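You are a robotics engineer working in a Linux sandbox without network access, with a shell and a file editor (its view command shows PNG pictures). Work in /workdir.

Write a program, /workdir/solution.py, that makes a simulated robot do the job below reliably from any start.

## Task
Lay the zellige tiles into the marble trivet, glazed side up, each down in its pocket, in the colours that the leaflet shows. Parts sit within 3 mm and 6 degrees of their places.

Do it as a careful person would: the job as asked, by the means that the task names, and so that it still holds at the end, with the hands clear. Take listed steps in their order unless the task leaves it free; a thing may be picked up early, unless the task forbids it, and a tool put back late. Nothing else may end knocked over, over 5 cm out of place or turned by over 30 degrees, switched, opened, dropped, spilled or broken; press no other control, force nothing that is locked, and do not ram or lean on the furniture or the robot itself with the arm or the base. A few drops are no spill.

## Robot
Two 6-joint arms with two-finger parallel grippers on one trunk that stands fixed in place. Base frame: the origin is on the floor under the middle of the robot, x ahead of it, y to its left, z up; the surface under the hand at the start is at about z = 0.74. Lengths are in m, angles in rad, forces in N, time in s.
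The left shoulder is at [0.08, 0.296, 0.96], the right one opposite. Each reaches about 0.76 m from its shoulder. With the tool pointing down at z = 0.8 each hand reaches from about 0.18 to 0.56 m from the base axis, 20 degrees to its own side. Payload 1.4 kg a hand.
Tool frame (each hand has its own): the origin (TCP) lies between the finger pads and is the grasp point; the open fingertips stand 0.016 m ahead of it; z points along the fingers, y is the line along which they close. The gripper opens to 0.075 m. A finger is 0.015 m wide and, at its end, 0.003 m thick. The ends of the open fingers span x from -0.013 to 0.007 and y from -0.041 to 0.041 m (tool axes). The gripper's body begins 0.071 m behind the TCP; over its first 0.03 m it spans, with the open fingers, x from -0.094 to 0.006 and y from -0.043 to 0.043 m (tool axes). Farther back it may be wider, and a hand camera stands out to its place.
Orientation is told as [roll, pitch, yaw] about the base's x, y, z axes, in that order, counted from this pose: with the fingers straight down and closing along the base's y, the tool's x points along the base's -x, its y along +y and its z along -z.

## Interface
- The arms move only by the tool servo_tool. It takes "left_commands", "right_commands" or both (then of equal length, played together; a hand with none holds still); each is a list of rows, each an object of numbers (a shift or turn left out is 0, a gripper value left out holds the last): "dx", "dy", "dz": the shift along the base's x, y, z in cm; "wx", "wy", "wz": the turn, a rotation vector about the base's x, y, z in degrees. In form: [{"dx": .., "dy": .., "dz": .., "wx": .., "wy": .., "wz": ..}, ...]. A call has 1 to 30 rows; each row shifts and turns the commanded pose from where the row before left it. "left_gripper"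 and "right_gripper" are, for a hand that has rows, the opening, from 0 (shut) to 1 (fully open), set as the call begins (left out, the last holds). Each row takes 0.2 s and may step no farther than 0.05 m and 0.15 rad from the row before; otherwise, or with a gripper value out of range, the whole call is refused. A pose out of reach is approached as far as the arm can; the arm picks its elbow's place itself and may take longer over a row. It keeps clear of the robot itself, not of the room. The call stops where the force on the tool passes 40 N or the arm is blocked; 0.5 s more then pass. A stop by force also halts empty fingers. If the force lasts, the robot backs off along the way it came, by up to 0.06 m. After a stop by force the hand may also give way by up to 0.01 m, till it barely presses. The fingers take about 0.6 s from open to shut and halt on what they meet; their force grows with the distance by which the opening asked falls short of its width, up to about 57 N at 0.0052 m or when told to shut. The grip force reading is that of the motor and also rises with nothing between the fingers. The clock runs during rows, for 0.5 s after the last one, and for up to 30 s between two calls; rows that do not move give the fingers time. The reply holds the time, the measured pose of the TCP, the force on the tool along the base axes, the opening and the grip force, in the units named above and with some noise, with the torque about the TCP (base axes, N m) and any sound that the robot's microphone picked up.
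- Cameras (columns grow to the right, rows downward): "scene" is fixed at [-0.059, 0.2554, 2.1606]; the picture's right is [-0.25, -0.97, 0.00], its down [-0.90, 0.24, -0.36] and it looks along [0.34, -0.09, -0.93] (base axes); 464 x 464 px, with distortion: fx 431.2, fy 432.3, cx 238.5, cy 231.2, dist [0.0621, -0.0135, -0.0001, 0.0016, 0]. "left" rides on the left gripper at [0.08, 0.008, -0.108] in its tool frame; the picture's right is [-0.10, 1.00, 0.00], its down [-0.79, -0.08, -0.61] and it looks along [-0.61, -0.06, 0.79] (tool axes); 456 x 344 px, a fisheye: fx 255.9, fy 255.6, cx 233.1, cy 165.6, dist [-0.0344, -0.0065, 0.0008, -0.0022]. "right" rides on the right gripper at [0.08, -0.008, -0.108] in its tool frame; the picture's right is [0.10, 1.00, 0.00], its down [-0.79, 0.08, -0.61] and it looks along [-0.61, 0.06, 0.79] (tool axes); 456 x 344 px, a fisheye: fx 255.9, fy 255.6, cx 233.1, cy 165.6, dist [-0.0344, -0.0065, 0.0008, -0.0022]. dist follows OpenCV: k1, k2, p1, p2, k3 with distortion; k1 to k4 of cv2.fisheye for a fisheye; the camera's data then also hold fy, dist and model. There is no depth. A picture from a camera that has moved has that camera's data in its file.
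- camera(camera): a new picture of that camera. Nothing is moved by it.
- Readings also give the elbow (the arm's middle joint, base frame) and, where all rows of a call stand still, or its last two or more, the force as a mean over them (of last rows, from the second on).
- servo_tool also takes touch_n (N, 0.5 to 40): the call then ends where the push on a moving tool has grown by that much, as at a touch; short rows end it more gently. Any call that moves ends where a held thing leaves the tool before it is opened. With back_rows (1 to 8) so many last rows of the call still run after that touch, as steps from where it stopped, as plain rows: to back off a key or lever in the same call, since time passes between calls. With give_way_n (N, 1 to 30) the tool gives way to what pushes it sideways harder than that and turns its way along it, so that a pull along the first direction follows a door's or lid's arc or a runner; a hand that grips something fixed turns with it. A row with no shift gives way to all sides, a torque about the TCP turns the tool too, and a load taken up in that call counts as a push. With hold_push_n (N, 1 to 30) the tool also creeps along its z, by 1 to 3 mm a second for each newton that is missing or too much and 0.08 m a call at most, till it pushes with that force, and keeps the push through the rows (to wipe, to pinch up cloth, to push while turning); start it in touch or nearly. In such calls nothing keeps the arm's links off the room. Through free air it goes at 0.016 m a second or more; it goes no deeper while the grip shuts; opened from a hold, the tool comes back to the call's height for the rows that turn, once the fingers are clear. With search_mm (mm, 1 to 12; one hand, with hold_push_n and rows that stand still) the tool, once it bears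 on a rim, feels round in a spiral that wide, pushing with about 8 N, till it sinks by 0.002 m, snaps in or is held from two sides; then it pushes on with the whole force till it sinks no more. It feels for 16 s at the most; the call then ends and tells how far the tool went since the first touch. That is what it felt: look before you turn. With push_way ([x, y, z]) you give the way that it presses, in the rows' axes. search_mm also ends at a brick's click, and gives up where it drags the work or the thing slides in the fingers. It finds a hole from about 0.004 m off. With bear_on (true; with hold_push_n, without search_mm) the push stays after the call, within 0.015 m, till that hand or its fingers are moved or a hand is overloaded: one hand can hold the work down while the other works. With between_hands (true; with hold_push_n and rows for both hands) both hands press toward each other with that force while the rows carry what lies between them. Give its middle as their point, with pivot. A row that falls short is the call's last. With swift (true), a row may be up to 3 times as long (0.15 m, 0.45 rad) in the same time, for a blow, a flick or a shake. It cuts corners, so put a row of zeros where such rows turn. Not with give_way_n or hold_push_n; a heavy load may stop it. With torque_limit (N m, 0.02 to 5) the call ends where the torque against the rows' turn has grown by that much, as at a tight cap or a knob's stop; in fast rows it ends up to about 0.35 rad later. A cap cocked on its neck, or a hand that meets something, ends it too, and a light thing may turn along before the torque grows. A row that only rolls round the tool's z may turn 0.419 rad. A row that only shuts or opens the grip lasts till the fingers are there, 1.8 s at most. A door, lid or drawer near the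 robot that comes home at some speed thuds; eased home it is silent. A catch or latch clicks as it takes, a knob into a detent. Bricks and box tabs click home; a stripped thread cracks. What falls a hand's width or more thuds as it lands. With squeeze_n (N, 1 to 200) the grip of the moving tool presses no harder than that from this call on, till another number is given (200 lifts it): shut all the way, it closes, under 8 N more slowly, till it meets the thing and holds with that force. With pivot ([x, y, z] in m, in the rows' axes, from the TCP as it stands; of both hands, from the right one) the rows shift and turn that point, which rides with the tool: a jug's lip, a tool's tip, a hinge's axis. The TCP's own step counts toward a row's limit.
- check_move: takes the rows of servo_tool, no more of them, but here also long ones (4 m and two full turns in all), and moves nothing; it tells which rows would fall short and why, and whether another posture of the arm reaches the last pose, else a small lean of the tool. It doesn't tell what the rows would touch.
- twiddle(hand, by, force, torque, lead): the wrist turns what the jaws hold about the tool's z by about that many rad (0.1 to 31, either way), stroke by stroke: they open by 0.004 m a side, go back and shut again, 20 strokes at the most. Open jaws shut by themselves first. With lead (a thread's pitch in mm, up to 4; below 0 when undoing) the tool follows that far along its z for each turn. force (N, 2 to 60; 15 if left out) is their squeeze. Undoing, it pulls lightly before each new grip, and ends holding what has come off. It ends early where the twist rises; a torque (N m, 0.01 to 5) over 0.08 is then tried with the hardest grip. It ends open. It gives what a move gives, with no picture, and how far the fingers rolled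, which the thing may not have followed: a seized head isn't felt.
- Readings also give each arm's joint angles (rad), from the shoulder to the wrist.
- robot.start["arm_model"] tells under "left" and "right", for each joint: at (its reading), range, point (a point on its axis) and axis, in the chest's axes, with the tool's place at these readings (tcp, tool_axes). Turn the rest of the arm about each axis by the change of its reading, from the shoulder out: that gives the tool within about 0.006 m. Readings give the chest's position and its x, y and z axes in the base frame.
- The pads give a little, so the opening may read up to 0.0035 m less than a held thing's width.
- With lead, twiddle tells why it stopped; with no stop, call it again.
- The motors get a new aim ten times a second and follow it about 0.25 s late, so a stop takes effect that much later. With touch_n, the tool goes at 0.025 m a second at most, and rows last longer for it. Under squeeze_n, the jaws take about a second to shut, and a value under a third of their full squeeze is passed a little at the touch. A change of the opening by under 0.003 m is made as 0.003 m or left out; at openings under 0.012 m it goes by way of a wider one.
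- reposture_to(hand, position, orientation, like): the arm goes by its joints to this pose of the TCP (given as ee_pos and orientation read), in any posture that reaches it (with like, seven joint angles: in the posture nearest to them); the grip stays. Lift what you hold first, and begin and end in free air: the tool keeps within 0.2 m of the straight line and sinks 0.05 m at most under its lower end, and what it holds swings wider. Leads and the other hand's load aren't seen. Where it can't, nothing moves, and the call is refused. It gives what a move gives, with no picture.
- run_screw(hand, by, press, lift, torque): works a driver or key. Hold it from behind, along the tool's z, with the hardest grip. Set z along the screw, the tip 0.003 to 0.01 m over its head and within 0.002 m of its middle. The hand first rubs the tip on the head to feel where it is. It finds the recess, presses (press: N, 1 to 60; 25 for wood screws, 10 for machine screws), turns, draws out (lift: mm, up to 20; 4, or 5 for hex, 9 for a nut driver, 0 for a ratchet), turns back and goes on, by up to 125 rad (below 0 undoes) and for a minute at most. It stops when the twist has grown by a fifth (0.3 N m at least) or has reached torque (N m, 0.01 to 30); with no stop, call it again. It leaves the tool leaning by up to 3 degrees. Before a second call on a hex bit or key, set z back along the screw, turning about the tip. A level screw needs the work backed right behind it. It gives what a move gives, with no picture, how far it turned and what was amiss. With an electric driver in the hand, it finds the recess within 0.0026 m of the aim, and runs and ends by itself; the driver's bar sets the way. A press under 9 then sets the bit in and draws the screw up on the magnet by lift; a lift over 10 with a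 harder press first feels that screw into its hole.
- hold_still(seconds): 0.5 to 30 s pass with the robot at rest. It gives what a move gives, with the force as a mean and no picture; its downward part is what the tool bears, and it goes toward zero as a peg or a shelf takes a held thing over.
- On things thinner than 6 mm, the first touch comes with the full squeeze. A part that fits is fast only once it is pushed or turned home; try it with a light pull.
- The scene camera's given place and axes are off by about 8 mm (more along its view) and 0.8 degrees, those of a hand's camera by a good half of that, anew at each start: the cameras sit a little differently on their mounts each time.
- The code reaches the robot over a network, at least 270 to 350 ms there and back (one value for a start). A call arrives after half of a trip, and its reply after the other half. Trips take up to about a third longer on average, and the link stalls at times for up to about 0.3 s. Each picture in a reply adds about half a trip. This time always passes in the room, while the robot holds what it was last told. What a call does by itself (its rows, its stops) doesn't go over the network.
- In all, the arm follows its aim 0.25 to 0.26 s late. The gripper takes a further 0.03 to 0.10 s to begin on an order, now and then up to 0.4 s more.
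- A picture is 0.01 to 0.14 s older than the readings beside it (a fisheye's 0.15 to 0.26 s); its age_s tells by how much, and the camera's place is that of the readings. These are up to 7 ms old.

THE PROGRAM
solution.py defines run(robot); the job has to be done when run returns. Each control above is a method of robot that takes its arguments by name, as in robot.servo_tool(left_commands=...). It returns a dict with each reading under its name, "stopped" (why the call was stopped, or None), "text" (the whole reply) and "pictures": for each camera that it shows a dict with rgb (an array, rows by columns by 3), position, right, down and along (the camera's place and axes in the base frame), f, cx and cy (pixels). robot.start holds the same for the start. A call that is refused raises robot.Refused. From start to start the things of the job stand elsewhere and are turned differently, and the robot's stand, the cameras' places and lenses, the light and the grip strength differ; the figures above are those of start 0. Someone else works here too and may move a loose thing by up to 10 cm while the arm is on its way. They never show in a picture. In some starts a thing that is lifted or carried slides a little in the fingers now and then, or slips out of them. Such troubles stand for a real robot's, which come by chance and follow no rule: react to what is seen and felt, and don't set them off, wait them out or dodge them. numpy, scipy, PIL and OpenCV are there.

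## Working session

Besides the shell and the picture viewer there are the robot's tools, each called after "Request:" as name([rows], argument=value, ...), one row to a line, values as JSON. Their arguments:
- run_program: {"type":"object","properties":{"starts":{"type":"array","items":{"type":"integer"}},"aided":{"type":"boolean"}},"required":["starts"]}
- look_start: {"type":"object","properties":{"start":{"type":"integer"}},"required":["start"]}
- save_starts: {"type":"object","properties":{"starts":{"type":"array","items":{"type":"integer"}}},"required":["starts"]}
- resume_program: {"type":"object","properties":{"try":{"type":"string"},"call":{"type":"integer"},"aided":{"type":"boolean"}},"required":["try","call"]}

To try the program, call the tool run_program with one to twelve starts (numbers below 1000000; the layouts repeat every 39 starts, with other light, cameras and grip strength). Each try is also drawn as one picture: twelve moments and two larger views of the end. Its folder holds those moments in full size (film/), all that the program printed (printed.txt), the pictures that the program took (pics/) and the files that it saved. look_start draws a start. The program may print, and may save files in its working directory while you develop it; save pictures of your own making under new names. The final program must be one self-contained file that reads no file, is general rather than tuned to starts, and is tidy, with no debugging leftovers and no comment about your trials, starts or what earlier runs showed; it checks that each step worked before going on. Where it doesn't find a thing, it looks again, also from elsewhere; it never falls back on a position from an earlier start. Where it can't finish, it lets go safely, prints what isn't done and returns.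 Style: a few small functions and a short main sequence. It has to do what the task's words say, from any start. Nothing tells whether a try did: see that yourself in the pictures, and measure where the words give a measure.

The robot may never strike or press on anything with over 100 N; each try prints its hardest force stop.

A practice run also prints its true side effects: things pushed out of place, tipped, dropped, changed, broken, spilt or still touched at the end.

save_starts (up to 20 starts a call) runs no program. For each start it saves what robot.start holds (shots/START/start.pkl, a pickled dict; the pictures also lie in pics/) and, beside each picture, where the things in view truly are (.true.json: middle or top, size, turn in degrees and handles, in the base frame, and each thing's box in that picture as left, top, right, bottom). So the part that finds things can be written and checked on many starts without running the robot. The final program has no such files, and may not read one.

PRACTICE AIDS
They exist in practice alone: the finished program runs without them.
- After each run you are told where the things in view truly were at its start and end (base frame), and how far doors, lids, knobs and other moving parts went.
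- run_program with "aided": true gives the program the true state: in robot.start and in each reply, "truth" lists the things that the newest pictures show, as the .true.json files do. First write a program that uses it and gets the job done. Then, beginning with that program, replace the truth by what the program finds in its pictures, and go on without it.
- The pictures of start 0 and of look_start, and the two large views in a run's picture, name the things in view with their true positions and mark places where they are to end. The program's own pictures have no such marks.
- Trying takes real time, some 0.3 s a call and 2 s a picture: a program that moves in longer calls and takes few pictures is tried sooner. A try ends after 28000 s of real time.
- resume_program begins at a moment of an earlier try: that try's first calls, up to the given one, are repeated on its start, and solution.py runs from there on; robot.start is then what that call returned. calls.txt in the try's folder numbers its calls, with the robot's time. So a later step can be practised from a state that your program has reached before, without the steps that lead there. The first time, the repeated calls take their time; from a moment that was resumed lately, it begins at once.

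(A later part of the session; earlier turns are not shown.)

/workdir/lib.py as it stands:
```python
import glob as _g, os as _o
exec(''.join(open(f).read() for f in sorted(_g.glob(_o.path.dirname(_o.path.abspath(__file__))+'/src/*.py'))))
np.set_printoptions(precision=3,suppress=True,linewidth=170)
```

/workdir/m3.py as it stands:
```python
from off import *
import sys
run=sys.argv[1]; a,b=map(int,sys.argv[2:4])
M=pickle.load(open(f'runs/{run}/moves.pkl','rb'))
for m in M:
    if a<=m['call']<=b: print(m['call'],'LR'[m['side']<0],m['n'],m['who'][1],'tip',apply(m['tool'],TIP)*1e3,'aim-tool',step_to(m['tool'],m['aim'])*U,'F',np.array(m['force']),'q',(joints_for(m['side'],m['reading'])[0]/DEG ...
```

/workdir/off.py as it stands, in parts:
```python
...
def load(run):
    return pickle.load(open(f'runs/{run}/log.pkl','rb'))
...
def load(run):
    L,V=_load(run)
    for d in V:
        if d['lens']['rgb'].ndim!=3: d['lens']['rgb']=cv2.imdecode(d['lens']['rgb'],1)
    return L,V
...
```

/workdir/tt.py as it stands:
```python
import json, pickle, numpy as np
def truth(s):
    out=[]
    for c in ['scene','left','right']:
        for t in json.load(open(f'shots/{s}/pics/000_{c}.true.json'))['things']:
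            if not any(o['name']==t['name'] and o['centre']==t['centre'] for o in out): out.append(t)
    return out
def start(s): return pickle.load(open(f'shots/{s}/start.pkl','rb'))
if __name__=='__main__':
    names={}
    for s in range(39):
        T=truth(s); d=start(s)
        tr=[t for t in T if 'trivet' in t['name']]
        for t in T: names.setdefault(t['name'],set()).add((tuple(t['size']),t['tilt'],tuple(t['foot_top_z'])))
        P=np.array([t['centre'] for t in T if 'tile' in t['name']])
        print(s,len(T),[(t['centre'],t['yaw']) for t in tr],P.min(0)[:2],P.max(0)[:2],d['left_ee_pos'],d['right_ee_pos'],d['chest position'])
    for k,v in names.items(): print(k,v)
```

```bash
cd /workdir && cat src/b_vision.py src/c_find.py
```

```text
# ---------------------------------------------------------------- pictures and edge fitting

class View:
    """One picture, with the pose of its camera."""

    def __init__(self, picture, white=(255, 255, 255)):
        self.lens = picture
        rgb = cv2.GaussianBlur(np.asarray(picture["rgb"], np.float32), (0, 0), 0.6)
        self.rgb, self.grey = rgb / np.float32(white), rgb.mean(2)
        u, _, v = np.linalg.svd(np.array([picture["right"], picture["down"], picture["along"]], float).T)
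        self.camera = pose(picture["position"], u @ v)
        self.free = np.zeros(self.grey.shape, np.uint8)
        self.free[2:-2, 2:-2] = 1
        slopes = cv2.Scharr(logs_of(self.rgb), -1, 1, 0) / 32 + 1j * cv2.Scharr(logs_of(self.rgb), -1, 0, 1) / 32
        grain = -(slopes**2).sum(2) / ((abs(slopes) ** 2).sum(2) + 0.035**2)
        self.grain = np.float32(np.dstack([grain.real, grain.imag]))  # edges as doubled angles; strong ones of length 1

    def pixels(self, points):
        x, y, z = np.moveaxis((points - self.camera[:3, 3]) @ self.camera[:3, :3], -1, 0)
        k, r = self.lens["dist"], np.hypot(x, y) + 1e-12
        a = np.minimum(np.arctan2(r, z), 1.3)
        scale = a * (1 + a**2 * (k[0] + a**2 * (k[1] + a**2 * (k[2] + a**2 * k[3])))) / r
        return np.stack([self.lens["f"] * x * scale + self.lens["cx"], self.lens["fy"] * y * scale + self.lens["cy"]], -1)

    def shows(self, uv):
        return sample(self.free, uv, cv2.INTER_NEAREST) > 0

    def hide(self, corners):
        """Marks the pixels that a convex body covers."""
        cv2.fillConvexPoly(self.free, cv2.convexHull(np.round(16 * self.pixels(corners)).astype(np.int32)), 0, shift=4)

    def from_above(self, image, points):
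        """The image laid out on a grid of points, and which of them it shows."""
        uv = self.pixels(points)
        return sample(image, uv), self.shows(uv)


def sample(image, uv, how=cv2.INTER_LINEAR):
    values = cv2.remap(image, np.float32(uv).reshape(-1, uv.shape[-2], 2), None, how)
    return values.reshape(uv.shape[:-1] + image.shape[2:])


def logs_of(rgb):
    return np.log(rgb + 0.07)


def edge_points(start, end, outward, spacing):
    """Rows of point, direction and outward direction along a straight edge."""
    start, end = np.asarray(start, float), np.asarray(end, float)
    length = np.linalg.norm(end - start)
    return [(p, (end - start) / length, outward) for p in np.linspace(start, end, max(3, int(length / spacing) + 2))[1:-1]]


def polygon_edges(polygon, spacing):
    return np.array([row for a, b in zip(polygon, np.roll(polygon, -1, 0))
                     for row in edge_points(a, b, np.cross(b - a, (0, 0, 1)) / np.linalg.norm(b - a), spacing)])


def moved_edges(edges, T):
    return edges @ T[:3, :3].T + [T[:3, 3], (0, 0, 0), (0, 0, 0)]


def edges_in_picture(view, edges, T):
    """Pixels and outward normals of the edges of a thing at pose T."""
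    uv, ahead, outside = (view.pixels(apply(T, edges[:, 0] + 1e-4 * d)) for d in (0, edges[:, 1], edges[:, 2]))
    normal = (ahead - uv)[:, ::-1] * (1, -1)
    normal *= (np.sign((normal * (outside - uv)).sum(1)) / np.linalg.norm(normal, axis=1))[:, None]
    return uv, normal


def across(uv, normal, reach):
    """Pixels in half steps along each normal, a little beyond reach to either side."""
    return uv[..., None, :] + normal[:, None] * np.arange(-reach - 1, reach + 1.01, 0.5)[:, None]


def peak(rise, reach):
    """Where each row of rises, taken across an edge, has its peak; and how high that is."""
    best = rise[:, 1:-1].argmax(1) + 1
    a, b, c = (rise[np.arange(len(rise)), best + k] for k in (-1, 0, 1))
    offset = (best - 1) / 2 - reach + 0.25 * (a - c) / np.minimum(a - 2 * b + c, -1e-6)
    return offset.clip(-reach - 1, reach + 1), np.where((b >= a) & (b >= c), b, 0)


def match_edges(view, edges, T, reach):
    """Points at which the picture brightens outward within reach, with pixels and normals; and how many are in view."""
    uv, normal = edges_in_picture(view, edges, T)
    visible = view.shows(uv + 2 * normal) & view.shows(uv - 2 * normal)
    grey = sample(view.grey, across(uv, normal, reach))
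    offset, rise = peak(grey[:, 2:] - grey[:, :-2], reach)
    found = visible & (rise > 3)
    return view, edges[found, 0], (uv + normal * offset[:, None])[found], normal[found], visible.sum()


def fit_edges(match, T, reaches, prior=lambda T: []):
    """Refines a pose on the edges that match(T, reach) finds; prior(T) gives further residuals.

    Returns the pose and the share of the edges in view that fit."""
    for reach in reaches:
        matches = match(T, reach)
        count = sum(len(points) for _, points, *_ in matches)
        if count < 10:
            return T, 0.0

        def misses(T):
            return np.concatenate([((view.pixels(apply(T, points)) - goal) * normal).sum(1)
                                   for view, points, goal, normal, _ in matches] + [prior(T)])

        miss = misses(T)
        slopes = np.array([misses(stepped(T, d)) - miss for d in 1e-5 * np.eye(6)]).T / 1e-5
        step = np.zeros(6)
        for _ in range(4):
            weight = 1 / (1 + ((miss + slopes @ step) / (0.25 * reach)) ** 2)
            weight[count:] = 1
            step = -np.linalg.solve(slopes.T * weight @ slopes + np.eye(6), slopes.T * weight @ miss)
        T = stepped(T, step)
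    return T, np.sum(1 / (1 + (misses(T)[:count] / (0.55 * reach)) ** 4)) / sum(shown for *_, shown in matches)


def near_to(T, shift, turn):
    """A prior that keeps a pose near T: so much shift or turn (base axes) counts as one pixel."""
    scale = np.r_[np.broadcast_to(shift, 3), np.broadcast_to(turn, 3)]
    return lambda P: step_to(T, P) / scale


def upright(T, height):
    """A prior that keeps the tilt of T, and its height more or less."""
    return near_to(T, (5 * MM, 5 * MM, height), (0.05 * DEG, 0.05 * DEG, 10 * DEG))


# ---------------------------------------------------------------- the hand in its own camera

def nominal_mount(side):
    along = np.array([-0.6096, -0.0592 * side, 0.7905])
    right = np.cross(along, (0, 0, 1))
    right /= np.linalg.norm(right)
    return pose((0.08, 0.008 * side, -0.108), np.array([right, np.cross(along, right), along]).T)


FINGER_BACK = np.array([(7.35, 2.6, 11.7), (8.2, 6.55, -14.2), (8.7, 18.5, -44.3)]) * MM
FINGER_PAD = np.array([(-21.2, 0.26, -4.3), (-52.0, 2.2, -39.3)]) * MM
FINGER_END = np.array([(6.7, 0.2, 14.7), (6.7, 2.2, 14.7)]) * MM


def finger_edges(opening):
    rows = (edge_points(*FINGER_BACK[:2], (0, 1, 0), 3 * MM) + edge_points(*FINGER_BACK[1:], (0, 1, 0), 2 * MM)
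            + edge_points(*FINGER_PAD, (0, -1, 0), 2.5 * MM) + edge_points(*FINGER_END, (0, 0, 1), 0.5 * MM))
    edges = np.array(rows)
    edges[:, 0, 1] += opening / 2
    return np.r_[edges, edges * (1, -1, 1)]


def find_mount(view, side, opening):
    """The camera's true pose on the hand, from the outline of the fingers; and how well that fits."""
    edges, tool = finger_edges(opening), view.camera @ inv(nominal_mount(side))
    _, normal = edges_in_picture(view, edges, tool)
    steps = np.arange(-14, 14.1) * MM
    shifts = np.array(list(itertools.product(steps[2:-2], steps[2:-2], steps[::2]))) @ view.camera[:3, :3].T
    uv = view.pixels(apply(tool, edges[:, 0]) + shifts[:, None])
    contrast = np.log((sample(view.grey, uv + 2 * normal) + 10) / (sample(view.grey, uv - 2 * normal) + 10))
    guess = shifted(tool, *shifts[contrast.clip(-0.5, 0.7).mean(1).argmax()])
    tool, share = fit_edges(lambda T, reach: [match_edges(view, edges, T, reach)], guess, (3, 2, 1.5, 1.5),
                            near_to(tool, 1, DEG))
    return inv(tool) @ view.camera, share


def hide_hand(view, tool, opening):
    finger = np.array([(8, -0.7, 16), (8, 3.4, 16), (-7, -0.7, 16), (-7, 3.4, 16), (8.5, 7.3, -14), (-30, 0, -14)]) * MM
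    root = np.array([(8.5, 7.3, -14), (-30, 0, -14), (8.5, 0, -14), (9, 22, -44), (-58, 1.5, -44), (9, 1, -44)]) * MM
    base = np.array([(9, 22, -44), (-58, 1.5, -44), (9, 1, -44), (9, 30, -62), (9, 0, -62), (-80, 2, -62)]) * MM
    parts = [(part + (0, opening / 2, 0)) * (1, s, 1) for part in (finger, root, base) for s in (1, -1)]
    parts.append(np.array([(x, y, z) for x in (9, -90) for y in np.linspace(-48, 48, 7) for z in (-62, -90)]) * MM)
    parts.append(np.array([(x, y, z) for x in (9, -5) for y in np.linspace(-55, 55, 7) for z in (-55, -62)]) * MM)
    for part in parts:
        view.hide(apply(tool, part))
    rows, columns = np.indices(view.free.shape)
    view.free[(np.hypot(columns - view.lens["cx"], rows - view.lens["cy"]) > 0.97 * view.lens["f"]) | (rows > 290)] = 0


# ---------------------------------------------------------------- finding tiles

WORKTOP = (0.16, 0.78, -0.74, 0.76)
# For each glaze and the bare clay, the mix of log red, green and blue that is lower on it than around it.
CONTRAST = {"red": (-1, 1, 0), "blue": (1, 0, -1), "green": (1, -1, 0), "yellow": (0, -1, 1), "black": (1, 0, 0),
            "bare": (-1, 1, 0)}
KINDS = [(shape, colour) for shape, colour, _, _ in LEAFLET] + [("overturned " + shape, "bare") for shape in SHAPES]
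TILE_LINES = {shape: [polygon_edges(lifted(grown(outline, -inset), -depth), 3 * MM) for inset, depth in PROFILE]
              for shape, outline in OUTLINE.items()}
TILTS = [tilt * DEG * np.array([0, 0, 0, np.cos(way), np.sin(way), 0]) for tilt, count in ((11, 6), (22, 12), (33, 16))
         for way in np.arange(count) * 2 * np.pi / count]


def lines_in_sight(view, shape, T, foot=True):
    """Those of a tile's edges that the camera sees."""
    if shape not in SHAPES:
        return moved_edges(lines_in_sight(view, shape.removeprefix("overturned "), T @ OVER), OVER)
    top, glaze, waist, bottom = TILE_LINES[shape]
    eye = apply(inv(T), view.camera[:3, 3])

    def facing(edges, slope=0.0):
        rays = eye - edges[:, 0]
        share = (rays * (edges[:, 2] - (0, 0, slope))).sum(1) / np.linalg.norm(rays, axis=1)
        if "star" not in shape or eye[2] < 30 * MM:
            return share
        x, y, _ = (edges[:, 0] - 0.6 * rays * edges[:, 0, 2:] / rays[:, 2:]).T
        behind = np.hypot(x, y) * np.cos(abs(wrap(np.arctan2(y, x), np.pi / 4)) - np.pi / 4) < 0.73 * OUTLINE[shape][0, 0]
        return np.where(behind, 0, share)

    side, slope, below = facing(waist), facing(waist, 0.7), eye[2] < -THICK
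    return np.concatenate([top[(eye[2] > 0) | (facing(top) > 0)], glaze[facing(glaze) > 0.12],
                           waist[foot & ((side > 0.4) & (slope < 0) | below & (side < 0) & (slope > 0))],
                           bottom[foot & (below | (facing(bottom, 0.7) > 0))]])


def line_match(view, shape, T, foot=True, grain=None, shifts=np.zeros((1, 2))):
    """The length of a tile's edges in the picture, and how much of it the picture bears out at each of some shifts."""
    edges = lines_in_sight(view, shape, T, foot)
    uv, ahead = view.pixels(apply(T, np.array([edges[:, 0], edges[:, 0] + 3 * MM * edges[:, 1]])))
    way = (ahead - uv) @ (1, 1j) * view.shows(uv) + 1e-9
    seen, wanted = sample(view.grain if grain is None else grain, uv + shifts[:, None]), way**2 / abs(way)
    return abs(way).sum(), seen[..., 0] @ wanted.real + seen[..., 1] @ wanted.imag


def match_tile(view, shape, T, reach, foot=True):
    """As match_edges, for changes of colour of any kind."""
    edges = lines_in_sight(view, shape, T, foot)
    uv, normal = edges_in_picture(view, edges, T)
    along = 1.5 * normal[:, None, ::-1] * (1, -1)
    logs = logs_of(sum(sample(view.rgb, across(uv, normal, reach) + k * along) for k in (-1, 0, 1)) / 3)
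    offset, change = peak(np.linalg.norm(logs[:, 2:] - logs[:, :-2], axis=2), reach)
    visible = view.shows(uv + 2 * normal) & view.shows(uv - 2 * normal)
    found = visible & (change > 0.03)
    return view, edges[found, 0], (uv + normal * offset[:, None])[found], normal[found], visible.sum()


def search_tile(view, shape, guesses, reach, prior, foot=True, tries=3):
    """Shifts each guess by up to reach pixels to where it fits best, and refines the best ones, held by prior(guess).

    Returns the best pose, how much speaks for it, and how clearly its edges show (0 to 1)."""
    shifts, grain = np.mgrid[-reach:reach + 1:2, -reach:reach + 1:2].reshape(2, -1).T, cv2.GaussianBlur(view.grain, (0, 0), 1.2)
    starts, fits = [], []
    for T in guesses:
        length, shown = line_match(view, shape, T, foot, grain, shifts)
        uv = view.pixels(T[:3, 3] + [(0, 0, 0), (MM, 0, 0), (0, MM, 0)])
        starts.append((shown.max() - 0.3 * length, shifted(T, *MM * np.linalg.solve((uv[1:] - uv[0]).T, shifts[shown.argmax()]))))
    for _, T in sorted(starts, key=first, reverse=True)[:tries]:
        T, _ = fit_edges(lambda T, reach: [match_tile(view, shape, T, reach, foot)], T, (4, 3, 2, 1.5), prior(T))
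        length, (shown,) = line_match(view, shape, T, foot)
        fits.append((T, shown - 0.3 * length, shown / length))
    return best_fit(fits)


def best_fit(fits):
    return max(fits, key=lambda fit: fit[1])


def first(row):
    return row[0]


def turned(T, by):
    return [T @ level((0, 0, 0), turn) for turn in (0, -by, by)]


def lying_fit(view, tile):
    """As search_tile, for a tile that lies level or leans on something."""
    guesses, ray = turned(level(tile.pose[:3, 3], yaw_of(tile.pose)), 10 * DEG), (view.camera - tile.pose)[:3, 3]
    flat = search_tile(view, tile.shape, guesses, 26, lambda T: upright(T, 4 * MM))
    guesses = [stepped(T, tilt) for T in guesses for tilt in TILTS]
    tilted = search_tile(view, tile.shape, [T for T in guesses if T[:3, 2] @ ray > 0.25 * np.linalg.norm(ray)], 26,
                         lambda T: near_to(T, 4 * MM, 10 * DEG), tries=5)
    return tilted if tilted[1] > 1.04 * flat[1] and 6.5 * DEG < tilt_of(tilted[0]) < 45 * DEG else flat


def standing_fit(view, tile):
    """As search_tile, for a tile that stands on one of its sides."""
    hull = cv2.convexHull(np.float32(OUTLINE[tile.shape]))[:, 0]
    sides = {round(np.arctan2(y, x) / DEG) % round(SYMMETRY[tile.shape] / DEG) for x, y in np.roll(hull, -1, 0) - hull}
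    guesses = [level(tile.pose[:3, 3], heading) @ pose(turn=(np.pi / 2, 0, 0)) @ level((0, 0, THICK / 2), -side * DEG)
               for side in sides for heading in np.arange(0, 360, 12) * DEG]
    T, support, clear = search_tile(view, tile.shape, guesses, 26, lambda T: upright(T, 2 * MM), tries=5)

    def unglazed(T):
        points, _, outward = np.moveaxis(TILE_LINES[tile.shape][0], 1, 0)
        band = points[(apply(inv(T), view.camera[:3, 3]) * outward).sum(1) > 30 * MM] - (0, 0, 3 * MM)
        return np.mean(logs_of(sample(view.rgb, view.pixels(apply(T, band)))) @ CONTRAST[tile.colour])

    return min(T, T @ OVER, key=unglazed), support, clear


def close_fit(view, tile):
    """The pose of a tile from one slanting view, and how clearly it shows."""
    lying, standing = lying_fit(view, tile), standing_fit(view, tile)
    return (standing if standing[1] > 1.3 * lying[1] and standing[2] > 0.6 else lying)[::2]


def quality(view, points):
    """How much a view tells about level things at these points: most when they are near and right below."""
    rays = view.camera[:3, 3] - points
    length = np.linalg.norm(rays, axis=-1)
    return np.maximum(rays[..., 2] / length - 0.5, 0) / length**2


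def best_views(views, point, count=3):
    ring = point + lifted(OUTLINE["large star"])
    worth = [quality(view, point) * view.shows(view.pixels(ring)).mean() ** 3 for view in views]
    return [views[k] for k in np.argsort(worth)[::-1][:count] if worth[k] >= 0.1 * max(worth)]


def worktop_grid(cell):
    x, y = np.meshgrid(np.arange(*WORKTOP[:2], cell), np.arange(*WORKTOP[2:], cell), indexing="ij")
    return np.stack([x, y, np.full_like(x, TRIVET_Z)], -1)


def glaze_spots(views, trivet, cell=2 * MM):
    """For each colour, the places that look like that glaze, the likeliest first."""
    grid, total, maps = worktop_grid(cell), 1e-3, dict.fromkeys(CONTRAST, 0)
    grid[outside(trivet, grid) < 0, 2] += 15 * MM
    for view in views:
        logs, shown = view.from_above(logs_of(view.rgb), grid)
        r, g, b = np.moveaxis(logs, -1, 0)
        around = cv2.morphologyEx(np.where(shown, r, -3), cv2.MORPH_CLOSE, np.ones((25, 25)))
        margins = {"red": np.minimum(r - g - 0.5, b - g + 0.45), "blue": np.minimum(b - r - 0.25, b - g),
                   "green": np.minimum(g - r - 0.22, g - b), "yellow": np.minimum(g - b - 0.55, g - r + 0.5),
                   "black": np.minimum(around - r - 0.55, 0.3 - np.ptp(logs, axis=2)),
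                   "bare": 2 * np.minimum(0.1 - abs(r - g - 0.32), 0.14 - abs(g - b - 0.26))}
        weight = shown * quality(view, grid)
        total = total + weight
        for colour, margin in margins.items():
            maps[colour] = maps[colour] + weight * np.clip(0.5 + margin / 0.2, 0, 1)
    spots = {}
    for colour, summed in maps.items():
        seen = cv2.GaussianBlur(summed / total, (0, 0), 8 * MM / cell)
        peaks = (seen > 0.2) & (seen == cv2.dilate(seen, np.ones((17, 17))))
        spots[colour] = grid[peaks][np.argsort(-seen[peaks])]
    return spots


def stands_out(view, tile):
    """How much more the tile's place looks like its glaze than a ring around it does."""
    points, _, outward = np.moveaxis(TILE_LINES[tile.shape][0], 1, 0)
    inside, ring = (view.pixels(apply(tile.pose, p)) for p in (np.r_[0.8 * points, 0.45 * points], points + 10 * MM * outward))
    if view.shows(inside).mean() < 0.7 or view.shows(ring).mean() < 0.5:
        return 0
    inside, ring = (logs_of(sample(view.rgb, uv))[view.shows(uv)] @ CONTRAST[tile.colour] for uv in (inside, ring))
    return np.median(ring) - np.percentile(inside, 75)


def identify(views, colour, spot):
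    """The tile of that colour that fits best at a spot if it lies level, and how sure that is."""
    finds = [(None, 0)]
    for view in views:
        fits = [(shape, *search_tile(view, shape, [level(spot, yaw) for yaw in np.arange(0, SYMMETRY[shape], 15 * DEG)], 10,
                                     lambda T: upright(T, MM), tries=2)) for shape, glaze in KINDS if glaze == colour]
        shape, T, _, clear = max(fits, key=lambda fit: fit[2])
        tile = Tile(shape, colour, T)
        finds.append((tile, max(clear, 0) * stands_out(view, tile)))
    return best_fit(finds)


# ---------------------------------------------------------------- finding the trivet

POCKET_EDGES = [polygon_edges(pocket.outline, 4 * MM) for pocket in all_pockets()]
RIM_EDGES = polygon_edges(lifted(RIM), 8 * MM) * np.array([1, 1, -1])[:, None]


def fit_trivet(views, T, pockets, reaches, prior=lambda T: []):
    """The trivet's pose from its rim, its empty pockets and the tiles that lie in it."""
    rims = np.concatenate([RIM_EDGES] + [edges for edges, pocket in zip(POCKET_EDGES, pockets) if not pocket.filled])

    def laid(view, pocket, T, reach):
        _, points, goal, normal, shown = match_tile(view, pocket.shape, T @ pocket.seat, reach, foot=False)
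        return view, apply(pocket.seat, points[::2]), goal[::2], normal[::2], shown / 2

    def match(T, reach):
        return [match_edges(view, rims, T, reach) for view in views] + [
            laid(view, pocket, T, reach) for view in views for pocket in pockets if pocket.filled]

    return fit_edges(match, T, reaches, prior)


def search_trivet(view, T, pockets):
    """The trivet's pose in one view, within some millimetres of T; and how well it fits."""
    lines = [moved_edges(TILE_LINES[p.shape][0], p.seat) if p.filled else edges for edges, p in zip(POCKET_EDGES, pockets)]
    points, along, _ = np.moveaxis(np.concatenate([RIM_EDGES] + lines), 1, 0)
    uv, ahead = view.pixels(apply(T, np.array([points, points + MM * along])))
    way = ((ahead - uv) @ (1, 1j))[view.shows(uv)]
    shifts = np.mgrid[-7:7.1, -7:7.1, -4.5:4.6:1.5].reshape(3, -1).T * MM
    grain = cv2.GaussianBlur(view.grain, (0, 0), 1.5) * view.free[..., None]
    seen = sample(grain, view.pixels(apply(T, points[view.shows(uv)]) + shifts[:, None])) @ (1, 1j)
    guess = shifted(T, *shifts[(seen @ (abs(way) / way) ** 2).real.argmax()])
    return fit_trivet([view], guess, pockets, (5, 3.5, 2.5, 2), near_to(guess, 0.5 * MM, 0.05 * DEG))


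def trivet_guesses(view, cell=2.5 * MM):
    """Poses at which the pattern of pockets, darker than the marble, matches the picture best."""
    grid = worktop_grid(cell)
    grey, shown = view.from_above(np.log(view.grey + 10), grid)
    shown = shown.astype(np.float32)
    mean = cv2.GaussianBlur(grey * shown, (0, 0), 6) / (cv2.GaussianBlur(shown, (0, 0), 6) + 1e-6)
    dark, half, found = np.clip(mean - grey, -0.2, 0.2) * shown, 72, []
    for yaw in np.arange(0, 45, 3) * DEG:
        pattern = np.zeros((2 * half + 1, 2 * half + 1), np.float32)
        for pocket in all_pockets()[:17]:
            corners = apply(level((0, 0, 0), yaw), pocket.outline)[:, 1::-1] / cell + half
            cv2.fillPoly(pattern, [np.round(16 * corners).astype(np.int32)], 1, shift=4)
        score = cv2.filter2D(dark, -1, pattern - cv2.GaussianBlur(pattern, (0, 0), 6), borderType=cv2.BORDER_CONSTANT)
        found.append((level(grid.reshape(-1, 3)[score.argmax()], yaw), score.max()))
    return [best_fit(found)[0] @ level((0, 0, 0), k * np.pi / 4) for k in range(4)]


def find_trivet(view, pockets):
    """The trivet's pose and how well it fits, with no guess given."""
    return best_fit(fit_trivet([view], guess, pockets, (7, 5, 4, 3, 2, 1.5)) for guess in trivet_guesses(view))


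def offset_in(view, pocket, trivet):
    """How far from its seat a pocket's tile shows in a view (of no matter how far away); infinite if it does not."""
    seat = trivet @ pocket.seat
    T, _, clear = search_tile(view, pocket.shape, [seat], 8, lambda T: upright(T, 0.05 * MM), foot=False)
    return apart(T, seat) + 0.02 * abs(wrap(yaw_of(T) - yaw_of(seat))) if clear > 0.35 else np.inf


def is_laid(view, pocket, trivet):
    return offset_in(view, pocket, trivet) < 3.5 * MM and stands_out(view, Tile(*pocket.kind, trivet @ pocket.seat)) > 0.2
```

```bash
cd /workdir && for r in 41 43 47; do echo == $r; grep -v '^       \|^    trivet' runs/033_start$r/trace.txt | grep -B6 -m4 TROUBLE | cut -c1-220; done
```

```text
== 41
t=198 call 64 left lean 20 w50 red large star [268.4 411.  758.6] y49 t0
   felt 0.1 F 4.2
    locate v26 0.53 [-0.6 -0.9 -0.   0.   0.  -0.5] 
   lined 1 el2.61 [-0.5 -0.3  1.4  0.1]
   width 48.7 held [-1.4  0.   1.4]
    -> red large star at 0 degrees [511.7  36.7 769.5] y-77 t0
!! TROUBLE stopped in row 4 (left hand): the held thing left the tool; the commanded pose is now the measured one call 74
--
    offset_in v110 0.88 [-0.3 -0.6 -0.  -0.   0.  -0.4] 
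  study v111 green petal 0.77 [529.6 507.6 766.6] y89 t0 
  study v112 green petal 0.69 [504.1 320.4 763.6] y164 t0 
  study v113 green petal 0.86 [ 537.7 -233.   764.5] y90 t0 
  study v114 green petal 0.90 [ 527.  -474.5  766.5] y105 t0 
t=820 call 348 left lean 10 w30 green petal [504.1 320.4 763.6] y-16 t0
!! TROUBLE the green petal is not felt where it was call 352
--
    see v263 0.59 [ 0.  -0.2  0.  -0.  -0.   0. ] 
    see v264 0.52 [ 0. -0.  0.  0. -0.  0.] 
   lined 3 el1.50 [ 0.2 -0.9  3.8 -0.3] [-1.6 -0.8  1.4  0. ] [ 0.  -0.8 -0.4  0. ]
    see v265 0.73 [-0.1  0.1 -0.1 -0.  -0.2  0. ] 
   insert True [-1.3 -0.7  1.5  0.   0.1  0.1] sunk True give -0.8 raised 0.0 bite 7.5 F [-2.  -0.2  9.8] w35.9
    offset_in v266 0.84 [-0.5 -0.2  0.  -0.   0.  -1.1] 
!! TROUBLE right hand out of reach, approached as far as the arm can: row 9 (row 9: the arm can't take that pose from this posture; short by 0.006 m and 0.0 rad) call 876
!! TROUBLE servo_tool was refused: row 1 steps farther than a row can; nothing moved call 879
== 43
!! TROUBLE the right hand does not see the trivet well call 33
--
   felt 1.5 F 8.1
    locate v83 0.83 [-3.2 -0.9 -0.1  0.1  0.  -1.6] 
    locate v84 0.80 [ 0.2 -0.6  0.  -0.  -0.   0.6] 
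   lined 2 el1.47 [3.6 0.2 5.8 1.3] [ 0.1  1.   0.2 -0.3]
   width 29.2 held [-0.9  0.   0.6]
    -> blue petal at 202.5 degrees [549.3 -48.4 769.5] y-59 t0
!! TROUBLE stopped in row 6 (left hand): the held thing left the tool; the commanded pose is now the measured one call 269
--
   insert True [ 0.2  0.  -0.9  0.7 -0.4 -0.1] sunk True give 0.0 raised 0.0 bite 7.3 F [2.3 1.6 8.7] w29.2
    offset_in v113 0.88 [ 0.4 -1.  -0.  -0.   0.  -1.3] 
t=895 call 359 right lean 20 w30 green petal [ 561.  -468.8  763.4] y-95 t0
   felt -1.6 F 8.8
    locate v114 0.81 [ 5.1 -3.2  0.   0.   0.  -0.5] 
    locate v115 0.74 [ 5.1 -7.1 -0.  -0.  -0.  -3.3] 
!! TROUBLE servo_tool was refused: row 1 steps farther than a row can; nothing moved call 370
   lined 2 el0.64 [-2.4  2.4  6.6  0.5] [-7.   5.4 -3.8  3.3]
!! TROUBLE stopped in row 6 (right hand): the force on the tool passed its limit at 40 N (the readings are from after the stop); the commanded pose is now the measured one call 372
== 47
    offset_in v68 0.94 [-1.4 -0.7 -0.  -0.   0.  -0.5] 
  study v69 green petal 0.86 [543.9 441.4 766.5] y87 t0 
  study v70 green petal 0.82 [538.8 241.3 765.3] y84 t0 
  study v71 green petal 0.86 [ 527.5 -298.3  765.3] y89 t0 
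  study v72 green petal 0.91 [ 518.1 -522.8  766. ] y107 t0 
t=611 call 238 left lean 10 w30 green petal [538.8 241.3 765.3] y84 t0
!! TROUBLE the green petal is not felt where it was call 243
--
    see v132 0.92 [-0.1 -0.1 -0.1 -0.1  0.  -0. ] 
    see v133 0.90 [ 0.1  0.3  0.3  0.   0.  -0. ] 
   lined 2 el1.28 [-1.5  2.1  3.7  0.1] [-0.4  0.3  0.4 -0.1]
    see v134 0.91 [ 0.   0.1  0.1 -0.4  0.2  0. ] 
   insert True [ 0.1  0.1 -0.5 -0.6  0.3 -0.2] sunk True give 1.7 raised 0.0 bite 7.4 F [-4.5 -1.1  8.5] w27.6
    offset_in v135 0.86 [-0.1 -0.6  0.   0.  -0.   1.7] 
!! TROUBLE the yellow diamond cannot be moved call 465
survey: loose 7 laid 12 trivet [466.1 -26.7 760. ] y102 t0 call 496 v136
  study v148 yellow diamond 0.82 [227.5 289.4 760.7] y140 t0 
t=1229 call 500 left lean 0 w29 yellow diamond [227.5 289.4 760.7] y-40 t0
!! TROUBLE left hand out of reach, approached as far as the arm can: row 12 (row 12: the arm would meet the robot's body; short by 0.004 m and 0.087 rad) call 501
!! TROUBLE left hand out of reach, approached as far as the arm can: row 1 (row 1: the arm would meet the robot's body; short by 0.012 m and 0.0 rad) call 502
```

```bash
cd /workdir && cat off.py | head -60; python3 - <<'E'
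import pickle
d=pickle.load(open('shots/0/start.pkl','rb')) if True else None
import pprint
for s in ('left',):
    m=d['arm_model'][s]
    pprint.pprint(m)
E
```

```text
from lib import *
import pickle
U=np.array([1e3]*3+[1/DEG]*3)
np.set_printoptions(precision=1,suppress=True,linewidth=200)
def load(run):
    return pickle.load(open(f'runs/{run}/log.pkl','rb'))
def mkview(d):
    v=View(d['lens'],d['white']); v.camera=d['camera']; v.reading=d['reading']; v.opening=d['opening']; hide_hand(v,d['tool'],d['opening']); v.d=d; return v
def P(T): return f"{T[:3,3]*1e3} y{yaw_of(T)/DEG:.0f} t{tilt_of(T)/DEG:.0f}"
def crop(v,shape,Ts,size=70,k=4,img=None,gain=1):
    c=v.pixels(Ts[0][:3,3]); img=v.lens['rgb'] if img is None else img
    M=np.array([[k,0,k*(size/2-c[0])],[0,k,k*(size/2-c[1])]]); im=cv2.warpAffine(np.clip(np.float32(img)*gain,0,255).astype(np.uint8),M,(size*k,size*k),flags=cv2.INTER_CUBIC)
    if im.ndim==2: im=np.dstack([im]*3)
    for T,col in zip(Ts,[(255,255,255),(255,0,255),(0,255,255)]):
        for p in (v.pixels(apply(T,silhouette(shape,T,v)[:,0]))-c+size/2)*k: cv2.circle(im,(int(round(p[0])),int(round(p[1]))),1,col,-1)
    return im
def sheet(ims,n,f='v/a.png'):
    ims=list(ims); ims+=[ims[0]*0]*(-len(ims)%n); cv2.imwrite(f,np.vstack([np.hstack(ims[i:i+n]) for i in range(0,len(ims),n)])[...,::-1])
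_load=load
def load(run):
    L,V=_load(run)
    for d in V:
        if d['lens']['rgb'].ndim!=3: d['lens']['rgb']=cv2.imdecode(d['lens']['rgb'],1)
    return L,V
DATA=['016_start28']+[f'017_start{s}' for s in (0,11,14,21,30,31,37,38)]
def true_trivet(d):
    t=[t for t in d['truth'] if 'trivet' in t['name']][0]; return level(np.array(t['centre'])+(0,0,.01),t['yaw']*DEG)
def crop(v,shape,Ts,size=130,k=2,gain=1,foot=True):
    c=v.pixels(apply(Ts[0],(0,0,-.006))); img=np.float32(v.lens['rgb'])*gain
    M=np.array([[k,0,k*(size/2-c[0])],[0,k,k*(size/2-c[1])]]); im=cv2.warpAffine(np.clip(img,0,255).astype(np.uint8),M,(size*k,size*k),flags=cv2.INTER_CUBIC)
    for T,col in zip(Ts,[(0,255,255),(255,0,255),(255,255,255)]):
        for p in (v.pixels(apply(T,lines_in_sight(v,shape,T,foot)[:,0]))-c+size/2)*k: cv2.circle(im,(int(round(p[0])),int(round(p[1]))),k//3,col,-1)
    return im
{'at': [0.18309, 0.10193, 0.0, 1.6256, 1.40691, 1.57254, 0.17558],
 'axis': [[0.0, 0.0, -1.0],
          [0.1821, 0.9833, 0.0],
          [0.0, 0.0, 0.0],
          [0.1821, 0.9833, 0.0],
          [0.1821, 0.9833, 0.0],
          [0.9833, -0.1821, 0.0073],
          [-0.0075, -0.0005, 1.0]],
 'point': [[0.06, 0.3, -0.0409],
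           [0.0797, 0.2963, 0.0],
           [0.0797, 0.2963, 0.0],
           [0.1061, 0.2914, 0.2626],
           [0.3532, 0.2457, 0.2837],
           [0.3926, 0.2384, 0.21],
           [0.354, 0.2456, 0.1744]],
 'range': [[-2.58309, 3.01942],
           [-1.53589, 2.05949],
           [0.0, 0.0],
           [0.03491, 3.05433],
           [-1.53589, 1.53589],
           [0.03491, 3.10669],
           [-2.05949, 2.05949]],
 'slides': [False, False, False, False, False, False, False],
 'tcp': [0.311, 0.246, 0.0431],
 'tool_axes': [[-0.9999, 0.0076, -0.0075],
               [0.0076, 1.0, 0.0005],
               [0.0075, 0.0005, -1.0]]}
```

```bash
cd /workdir && python3 m3.py 033_start43 359 376 | cut -c1-230; echo; python3 m3.py 033_start41 348 354| cut -c1-230; echo;  python3 m3.py 033_start47 238 245| cut -c1-230
```

```text
360 R 24 travel tip [ 512.9 -352.3  802.9] aim-tool [-0.9 -1.4  2.  -0.4  0.5 -1.2] F [-5.3  0.   0. ] q [ -2.8  47.1  73.   48.7 -11.5  47.6] dq [-0.1  0.2 -0.9  1.4 -0.5  1.2] low 891
361 R 10 travel tip [ 557.8 -468.4  783.6] aim-tool [ 2.8 -2.6  4.1 -0.9 -0.7 -0.3] F [ 7.1 -0.9 -0.7] q [-14.1  66.6  40.6  64.  -18.   79.6] dq [ 0.  -0.3 -0.3 -0.2 -0.6  0.4] low 860
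362 R 2 steer tip [ 562.3 -471.5  778.6] aim-tool [ 1.4 -2.4 -0.7 -0.5 -0.4 -0.4] F [-6.9  2.2  0.1] q [-14.   66.4  42.2  61.3 -18.9  79.9] dq [-0.1  0.9  2.4 -3.7 -0.4  0.3] low 852
363 R 0 push_down tip [ 562.6 -472.2  764.2] aim-tool [ 1.1 -1.7 13.7 -0.4 -0.3 -0.4] F [-1.1  1.8  8.8] q [-14.1  67.1  44.1  58.6 -19.   80. ] dq [-0.   0.2  0.5 -1.  -0.3  0.3] low 838
364 R 2 rise tip [ 566.2 -473.6  779.5] aim-tool [-2.4 -0.3  2.3 -0.2  0.4 -0.3] F [-1.1  0.6  0.6] q [-14.1  66.6  41.7  60.7 -18.9  79.9] dq [ 0.  -0.3  0.1  0.7 -0.4  0.3] low 852
365 R 0 pick tip [ 560.4 -471.8  776.9] aim-tool [ 3.1 -2.1  4.8 -0.5 -0.7 -0.3] F [ 2.2 -0.2 -1.5] q [-14.1  66.3  42.9  61.  -19.   80. ] dq [-0.   0.  -1.1  0.4 -0.3  0.3] low 851
366 R 7 approach tip [ 563.8 -472.   776.9] aim-tool [ 0.3 -1.4 -1.8 -0.  -0.1 -0.3] F [-1.2  0.4  1.9] q [-14.   66.7  42.1  60.9 -18.9  80.1] dq [-0.1  0.3 -0.2 -0.1  0.   0.2] low 850
368 R 7 approach tip [ 564.1 -476.1  766.5] aim-tool [ 2.1  0.4  2.   0.  -0.6 -0.3] F [ 5.2 -1.3  1.4] q [-14.5  70.7  36.5  63.8 -18.8  80.1] dq [ 0.  -0.2  0.  -0.2  0.2  0.4] low 841
370 R 7 approach tip [ 564.1 -476.1  766.5] aim-tool [ 2.1  0.4  2.   0.  -0.6 -0.3] F [ 5.2 -1.3  1.4] q [-14.5  70.7  36.5  63.8 -18.8  80.1] dq [ 0.  -0.2  0.  -0.2  0.2  0.4] low 841
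371 R 1 let_go tip [ 565.6 -476.2  768.5] aim-tool [ 0.7  0.5  2.9 -0.  -0.2 -0.3] F [-3.1  1.4 -1.7] q [-14.5  70.6  36.3  63.8 -18.7  80.1] dq [ 0.1 -0.2 -0.3  0.4 -0.   0.4] low 843
372 R 3 rise tip [ 565.1 -475.7  790.6] aim-tool [0. 0. 0. 0. 0. 0.] F [ 5.6 -1.6 -0.1] q [-14.5  71.4  29.5  70.1 -18.7  80.1] dq [0. 0. 0. 0. 0. 0.] low 865
373 L 1 rise tip [281.1 379.5 920.2] aim-tool [-1.1  0.4  3.8  0.3  0.1 -0.3] F [0.2 0.6 0.9] q [ 18.    2.2 113.   67.9   2.4  13.9] dq [-0.1 -0.3 -0.5  0.9  0.3  0.2] low 1036
375 R 4 rise tip [ 565.1 -475.7  790.6] aim-tool [0. 0. 0. 0. 0. 0.] F [ 5.6 -1.6 -0.1] q [-14.5  71.4  29.5  70.1 -18.7  80.1] dq [0. 0. 0. 0. 0. 0.] low 865
376 L 1 rise tip [281.1 379.5 920.2] aim-tool [-0. -0.  0. -0.  0. -0.] F [ 0.9  0.2 -0.9] q [ 18.    2.2 113.   67.9   2.4  13.9] dq [-0. -0. -0.  0. -0. -0.] low 1036

349 R 18 travel tip [ 284.2 -383.7  920.5] aim-tool [-4.1  3.8  3.5 -0.3  0.3  0.6] F [ 4.1 -0.2  0.3] q [-18.6   3.3 111.   67.3   1.3 -19.2] dq [ 0.8 -1.   0.3  0.9 -0.4  0.2] low 1036
350 L 17 travel tip [503.6 327.9 789.3] aim-tool [ 1.6 -7.7 -2.5 -0.3 -0.2 -0.5] F [-0.5  1.   1.1] q [ 2.  45.6 80.4 43.1 -2.1 15.5] dq [-0.9  0.4 -0.  -0.5 -0.3 -0.4] low 887
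351 L 4 steer tip [504.9 319.2 773.1] aim-tool [ 2.  -6.8 -2.9 -0.3 -0.2  0. ] F [-0.8 -0.3  1.7] q [ 1.  47.2 81.4 40.4 -2.5 15.4] dq [-0.8  3.   1.2 -4.5 -0.2 -0.8] low 870
352 L 0 push_down tip [505.  318.5 749.5] aim-tool [ 1.8 -6.2 20.7 -0.3 -0.3  0.1] F [1.1 0.6 8.2] q [ 0.9 49.8 82.6 36.7 -2.5 15.4] dq [-0.7  0.5  0.  -0.9 -0.1 -0.8] low 847
353 L 1 let_go tip [504.6 317.1 749.8] aim-tool [ 2.2 -4.9 -1.   0.  -0.4  0. ] F [0.5 0.4 4.6] q [ 0.9 49.7 82.7 36.8 -2.8 15.2] dq [-0.6  0.2 -0.1 -0.5  0.1 -0.6] low 847
354 L 4 rise tip [505.9 316.6 802.2] aim-tool [ 1.  -4.3  2.8 -0.1 -0.2  0.1] F [ 0.2  0.8 -2.1] q [ 0.8 44.9 78.6 45.6 -2.7 15.3] dq [-0.5 -0.3 -0.2  0.2  0.  -0.6] low 899

239 R 20 travel tip [ 279.7 -380.1  922.3] aim-tool [ 0.3  0.2  1.7 -0.1  0.2  0.6] F [ 1.3 -0.4 -0.6] q [-15.5   0.8 113.2  64.2  -0.  -17.2] dq [ 0.3  0.1 -0.5  0.6 -0.2 -0.4] low 1038
240 L 24 travel tip [437.1 287.  850.1] aim-tool [ 1.4 -1.5  2.1  0.8 -0.4  1.2] F [-4.5  0.8  0.8] q [  1.5  32.4  88.9  60.8   5.7 -57. ] dq [-0.5 -0.3 -0.2  0.3  0.8 -1.7] low 953
241 L 10 travel tip [539.6 243.1 787.6] aim-tool [-0.7 -0.7  0.9  0.6 -0.1  0.8] F [-1.   0.4  0.9] q [ -4.2  56.8  60.5  64.5   8.3 -84.2] dq [-0.3 -0.3  0.3  0.1  0.6 -1.1] low 886
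242 L 3 steer tip [539.3 242.7 775. ] aim-tool [-1.1 -0.8  0.5  0.4 -0.1  0.9] F [-0.5  0.6  1.7] q [ -4.5  57.6  61.9  62.4   9.  -85.2] dq [-0.3  2.2  2.5 -4.5  0.5 -1.2] low 872
243 L 0 push_down tip [538.4 243.5 750. ] aim-tool [-0.2 -1.6 25.5  0.4 -0.3  0.8] F [-1.5  0.2  4.5] q [ -4.4  59.7  63.7  58.7   9.  -85.2] dq [-0.3  0.1  0.7 -0.8  0.4 -1.1] low 846
244 L 1 let_go tip [539.2 243.2 750.7] aim-tool [-0.9 -1.2 -1.2  0.4 -0.2  0.8] F [-3.4  1.1  1.9] q [ -4.5  59.8  63.5  58.8   9.  -85.2] dq [-0.3 -0.3  0.7 -0.4  0.4 -1.1] low 847
245 L 4 rise tip [539.6 242.7 801.6] aim-tool [-1.3 -0.8  3.4  0.4 -0.2  0.8] F [ 0.4 -0.6 -1.8] q [ -4.5  56.   58.7  67.3   9.  -85.3] dq [-0.3 -0.7  0.6  0.2  0.4 -1.1] low 898
```

```bash
cd /workdir && for r in 40 44 51 52 57; do echo == $r; grep  TROUBLE runs/033_start$r/trace.txt | cut -c1-200; done; grep bearings runs/033_start*/trace.txt | cut -c1-250
```

```text
== 40
!! TROUBLE the black diamond at 135 degrees does not go down into its pocket call 659
== 44
!! TROUBLE the left hand did not get where it was sent call 255
!! TROUBLE a tile lay upside down call 315
!! TROUBLE the blue petal is not where it seemed to be call 349
!! TROUBLE right hand out of reach, approached as far as the arm can: row 1 (row 1: the arm would meet the robot's body; short by 0.004 m and 0.0 rad) call 391
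== 51
!! TROUBLE stopped in row 4 (left hand): the held thing left the tool; the commanded pose is now the measured one call 79
== 52
!! TROUBLE stopped in row 1 (right hand): the held thing left the tool; the commanded pose is now the measured one call 278
!! TROUBLE the green petal is not felt where it was call 388
!! TROUBLE the green petal is not felt where it was call 431
!! TROUBLE the green petal is not felt where it was call 501
!! TROUBLE stopped in row 5 (right hand): the arm was blocked; the commanded pose is now the measured one call 503
!! TROUBLE the black diamond at 135 degrees does not lie in its pocket call 804
== 57
!! TROUBLE the blue petal is not felt where it was call 182
!! TROUBLE the green petal is not seen where it was call 326
runs/033_start40/trace.txt:bearings [566.   79.9 760. ] y102 t0 [array([-0.5,  0.7, -0.1, -1.8,  0.7, -2.7, -1.2,  3.3,  0.7,  0. , -0.9]), array([-0.6,  0.7, -0. , -0.6,  1.6,  0.6,  1.2, -3.3,  2.9, -0.4, -0.7])]
runs/033_start41/trace.txt:bearings [509.6  37.1 760. ] y103 t0 [array([ 0.9,  0.9, -0.1,  1.7, -0.7,  2.2,  1.7,  1.4, -1. ,  0.2, -0.9]), array([ 1.3,  0.5,  0.2, -1.6, -1. ,  2.6, -1.7, -1.4, -1.9, -0.3, -0.9])]
runs/033_start43/trace.txt:bearings [557.8   4.6 760. ] y99 t0 [array([-2.2,  0.8, -1. , -2.3, -2.5,  1.7, -3.6,  3.9, -0.9, -0.1, -0.6]), array([-2.2,  1.6, -0.5,  5.4, -0.9, -1.7,  3.6, -3.9, -1.8, -0.3, -0.8])]
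runs/033_start44/trace.txt:bearings [514.   31.7 760. ] y102 t0 [array([-0.2,  0.4,  0.3, -1.2,  0.1, -1.1,  0. ,  2.2, -0.1,  0.2, -0.8]), array([ 0.2,  0.5, -0.1, -1.2,  0.8, -0.6, -0. , -2.2,  1.3, -0.3, -0.7])]
runs/033_start47/trace.txt:bearings [509.  -28.1 760. ] y101 t0 [array([-1.5,  0.5,  0.2, -1.8,  0.9, -5.1, -1.8,  4.9,  1. ,  0.1, -0.8]), array([-0.7,  1.2,  0.9,  0.6,  0.2,  1.6,  1.8, -4.9,  3.4, -0.3, -1. ])]
runs/033_start51/trace.txt:bearings [550.1 132.7 760. ] y103 t0 [array([ 0.6,  1.7, -1.3,  5.1,  0.6, -3.3,  1. ,  1.5, -0.9, -0.4, -0.5]), array([ 1.1,  0.5,  0.7,  0. , -0.9, -2.3, -1. , -1.5,  0.4, -0.4, -1.1])]
runs/033_start52/trace.txt:bearings [509.2  27.6 760. ] y101 t0 [array([-1. ,  0.7,  0.3, -1.1,  0.5,  0.5, -1.1,  3.5,  0.3,  0.1, -0.8]), array([-0.1,  1.6, -1.5,  2.7, -0.9,  1.2,  1.1, -3.5,  3.2, -0.4, -0.7])]
runs/033_start57/trace.txt:bearings [559.9 -25.6 760. ] y101 t0 [array([-0.5,  0.2,  0.6, -1.6, -0.8, -0.6, -1.1,  1.5, -1.1,  0.1, -0.9]), array([-0.7,  1. , -0. ,  1. ,  0.2,  2.3,  1.1, -1.5, -0.5, -0.3, -0.9])]
```

```bash
cd /workdir && grep -n 'yellow' runs/033_start47/trace.txt | cut -c1-150 | head -40; sed -n '/cannot be moved/,+14p' runs/033_start47/trace.txt | cut -c1-200 | head -20; cat plan4.py | head -40; cat reach2.py | head -50
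```

```text
5:       yellow diamond [543.8 337.5 760.2] y92 t0
6:       yellow diamond [ 458.7 -497.5  760.2] y89 t0
8:       yellow diamond [ 459.3 -299.1  759.9] y92 t0
19:       yellow diamond [225.3 297.3 760. ] y142 t0
141:       yellow diamond [ 458.6 -498.7  760. ] y89 t0
143:       yellow diamond [542.1 344.9 760.3] y93 t0
145:       yellow diamond [ 459.  -299.2  759.9] y92 t0
151:       yellow diamond [225.9 297.  760. ] y142 t0
231:  study v115 yellow diamond 0.82 [541.  342.7 766.2] y90 t0 
232:  study v116 yellow diamond 0.57 [235.6 287.  759.5] y145 t42 
233:  study v117 yellow diamond 0.87 [ 459.2 -297.2  765.2] y91 t0 
234:  study v118 yellow diamond 0.90 [ 456.7 -500.2  765.2] y88 t0 
235:t=996 call 398 right lean 10 w29 yellow diamond [ 456.7 -500.2  765.2] y-92 t0
241:    -> yellow diamond at 90 degrees [368.8 -47.6 769.5] y12 t0
252:t=1041 call 420 left lean 10 w29 yellow diamond [541.  342.7 766.2] y-90 t0
258:    -> yellow diamond at 0 degrees [445.3  69.6 769.5] y-78 t0
267:t=1088 call 442 right lean 10 w29 yellow diamond [ 459.2 -297.2  765.2] y91 t0
273:    -> yellow diamond at 180 degrees [ 486.  -124.2  769.5] y102 t0
284:!! TROUBLE the yellow diamond cannot be moved call 465
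296:       yellow diamond [225.  292.8 760.1] y140 t0
298:  study v148 yellow diamond 0.82 [227.5 289.4 760.7] y140 t0 
299:t=1229 call 500 left lean 0 w29 yellow diamond [227.5 289.4 760.7] y-40 t0
!! TROUBLE the yellow diamond cannot be moved call 465
    trivet 0.81 [ 0.4  0.6 -2.5  0.2 -0.2  0.1]
    trivet 0.89 [ 0.4 -0.2  1.2 -0.  -0.   0. ]
    trivet 0.87 [ 0.3  0.7  0.9  0.   0.  -0.1]
    trivet 0.89 [ 0.1  0.4 -0.   0.  -0.  -0. ]
    trivet 0.91 [ 0.3 -0.5 -0.4  0.  -0.  -0. ]
survey: loose 7 laid 12 trivet [466.1 -26.7 760. ] y102 t0 call 496 v136
       black diamond [ 386.1 -443.9  760.1] y94 t0
       black diamond [471.8 240.  760.1] y89 t0
       black diamond [ 531.8 -396.8  760.4] y94 t0
       red small star [ 390.9 -267.2  760.3] y-4 t0
       red small star [ 349.3 -522.9  760. ] y12 t0
       yellow diamond [225.  292.8 760.1] y140 t0
       black diamond [476.4 443.9 760.1] y93 t0
  study v148 yellow diamond 0.82 [227.5 289.4 760.7] y140 t0 
from off import *
import glob,json
from multiprocessing import Pool
class R: 
    start=pickle.load(open('shots/0/start.pkl','rb')); Refused=Exception
import lib
def setup(s):
    job=Job(R); things={}
    for f in glob.glob(f'shots/{s}/**/*.true.json',recursive=True):
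        tr=json.load(open(f)); tr=tr if isinstance(tr,list) else tr.get('things',tr)
        for t in tr: things[tuple(t['centre'])]=t
    t=[t for t in things.values() if 'trivet' in t['name']][0]
    job.trivet=job.trivet_at_first=level(np.array(t['centre'])+(0,0,.01),t['yaw']*DEG)
    job.tiles=[Tile(t['name'][:-5],'red',level(np.array(t['centre'])+(0,0,.0085),t['yaw']*DEG)) for t in things.values() if 'tile' in t['name']]
    return job
def f(s):
    job=setup(s)
    job.grips={shape:[Grip(arm,shape,*hold,lean) for arm in job.arms for hold in holds for lean in np.r_[0,10,20,27,30:50:2]*DEG] for shape,holds in HOLDS.items()}
    def need(T): 
        far=sorted(job.pockets,key=lambda p:-(T@p.seat)[0,3])[:4]
        return [round(min((g.lean/DEG for g in job.puts(p,T)),default=99)) for p in far]
    o=f'{s} {job.trivet[:2,3]*1e3} y{wrap(yaw_of(job.trivet),np.pi)/DEG:.0f} {need(job.trivet)}'
    if max(need(job.trivet))>34:
        for turn in (0,12,-12,24,-24):
            g=stepped(job.trivet,np.array([-.043,0,0,0,0,turn*DEG])); o+=f' | {turn} {need(g)[:2]} c{min(outside(g,t.pose[:3,3]) for t in job.tiles)*1e3:.0f}'
    return o
if __name__=='__main__': print('\n'.join(Pool(2).map(f,range(39))))
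from lib import *
from tt import *
GR={'petal':[0,180],'diamond':[32.2,-32.2,147.8,-147.8],'large star':list(np.arange(8)*45+22.5),'small star':list(np.arange(8)*45+22.5)}
def ok(side,T):
    a,sp=joints_for(side,T); return sp>0 and (a>LOWEST).all() and (a<HIGHEST).all()
def need(W,p,side):
    P=W@p.place; best=99
    for g in GR[p.shape]:
        yaw=wrap(yaw_of(P)+g*DEG)
        if abs(yaw)>2.6: continue
        for l in range(0,min(best,56),3):
            if ok(side,tool_pose((*P[:2,3],0.775),yaw,l*DEG)@pose((0,0,-.009))): best=l; break
    return best
PK=all_pockets()
def worst(W,lim=99):
    out=[]
    for p in sorted(PK,key=lambda p:-(W@p.place)[0,3])[:7]:
        out.append(min(need(W,p,1),need(W,p,-1)))
        if out[-1]>lim: break
    return sorted(out)[::-1]
seen={}
for s in range(39):
    t=[t for t in truth(s) if 'trivet' in t['name']][0]; key=(*t['centre'][:2],t['yaw'])
    if key in seen: continue
    seen[key]=1; c=np.array(t['centre']); y=t['yaw']*DEG
    o=[worst(level(c,y))]
    for rots in ([0],[0,-8,8,-16,16,-24,24]):
        best=([99],)
        for d in (0,-20,20,-40,40):
            for r in rots:
                w=worst(level(c-0.043*np.array([np.cos(d*DEG),np.sin(d*DEG),0]),y+r*DEG),best[0][0])
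                if w<best[0]: best=(w,d,r)
        o.append(best)
    print(s,key,o[0][:3],*[(b[0][:4],*b[1:]) for b in o[1:]])
```

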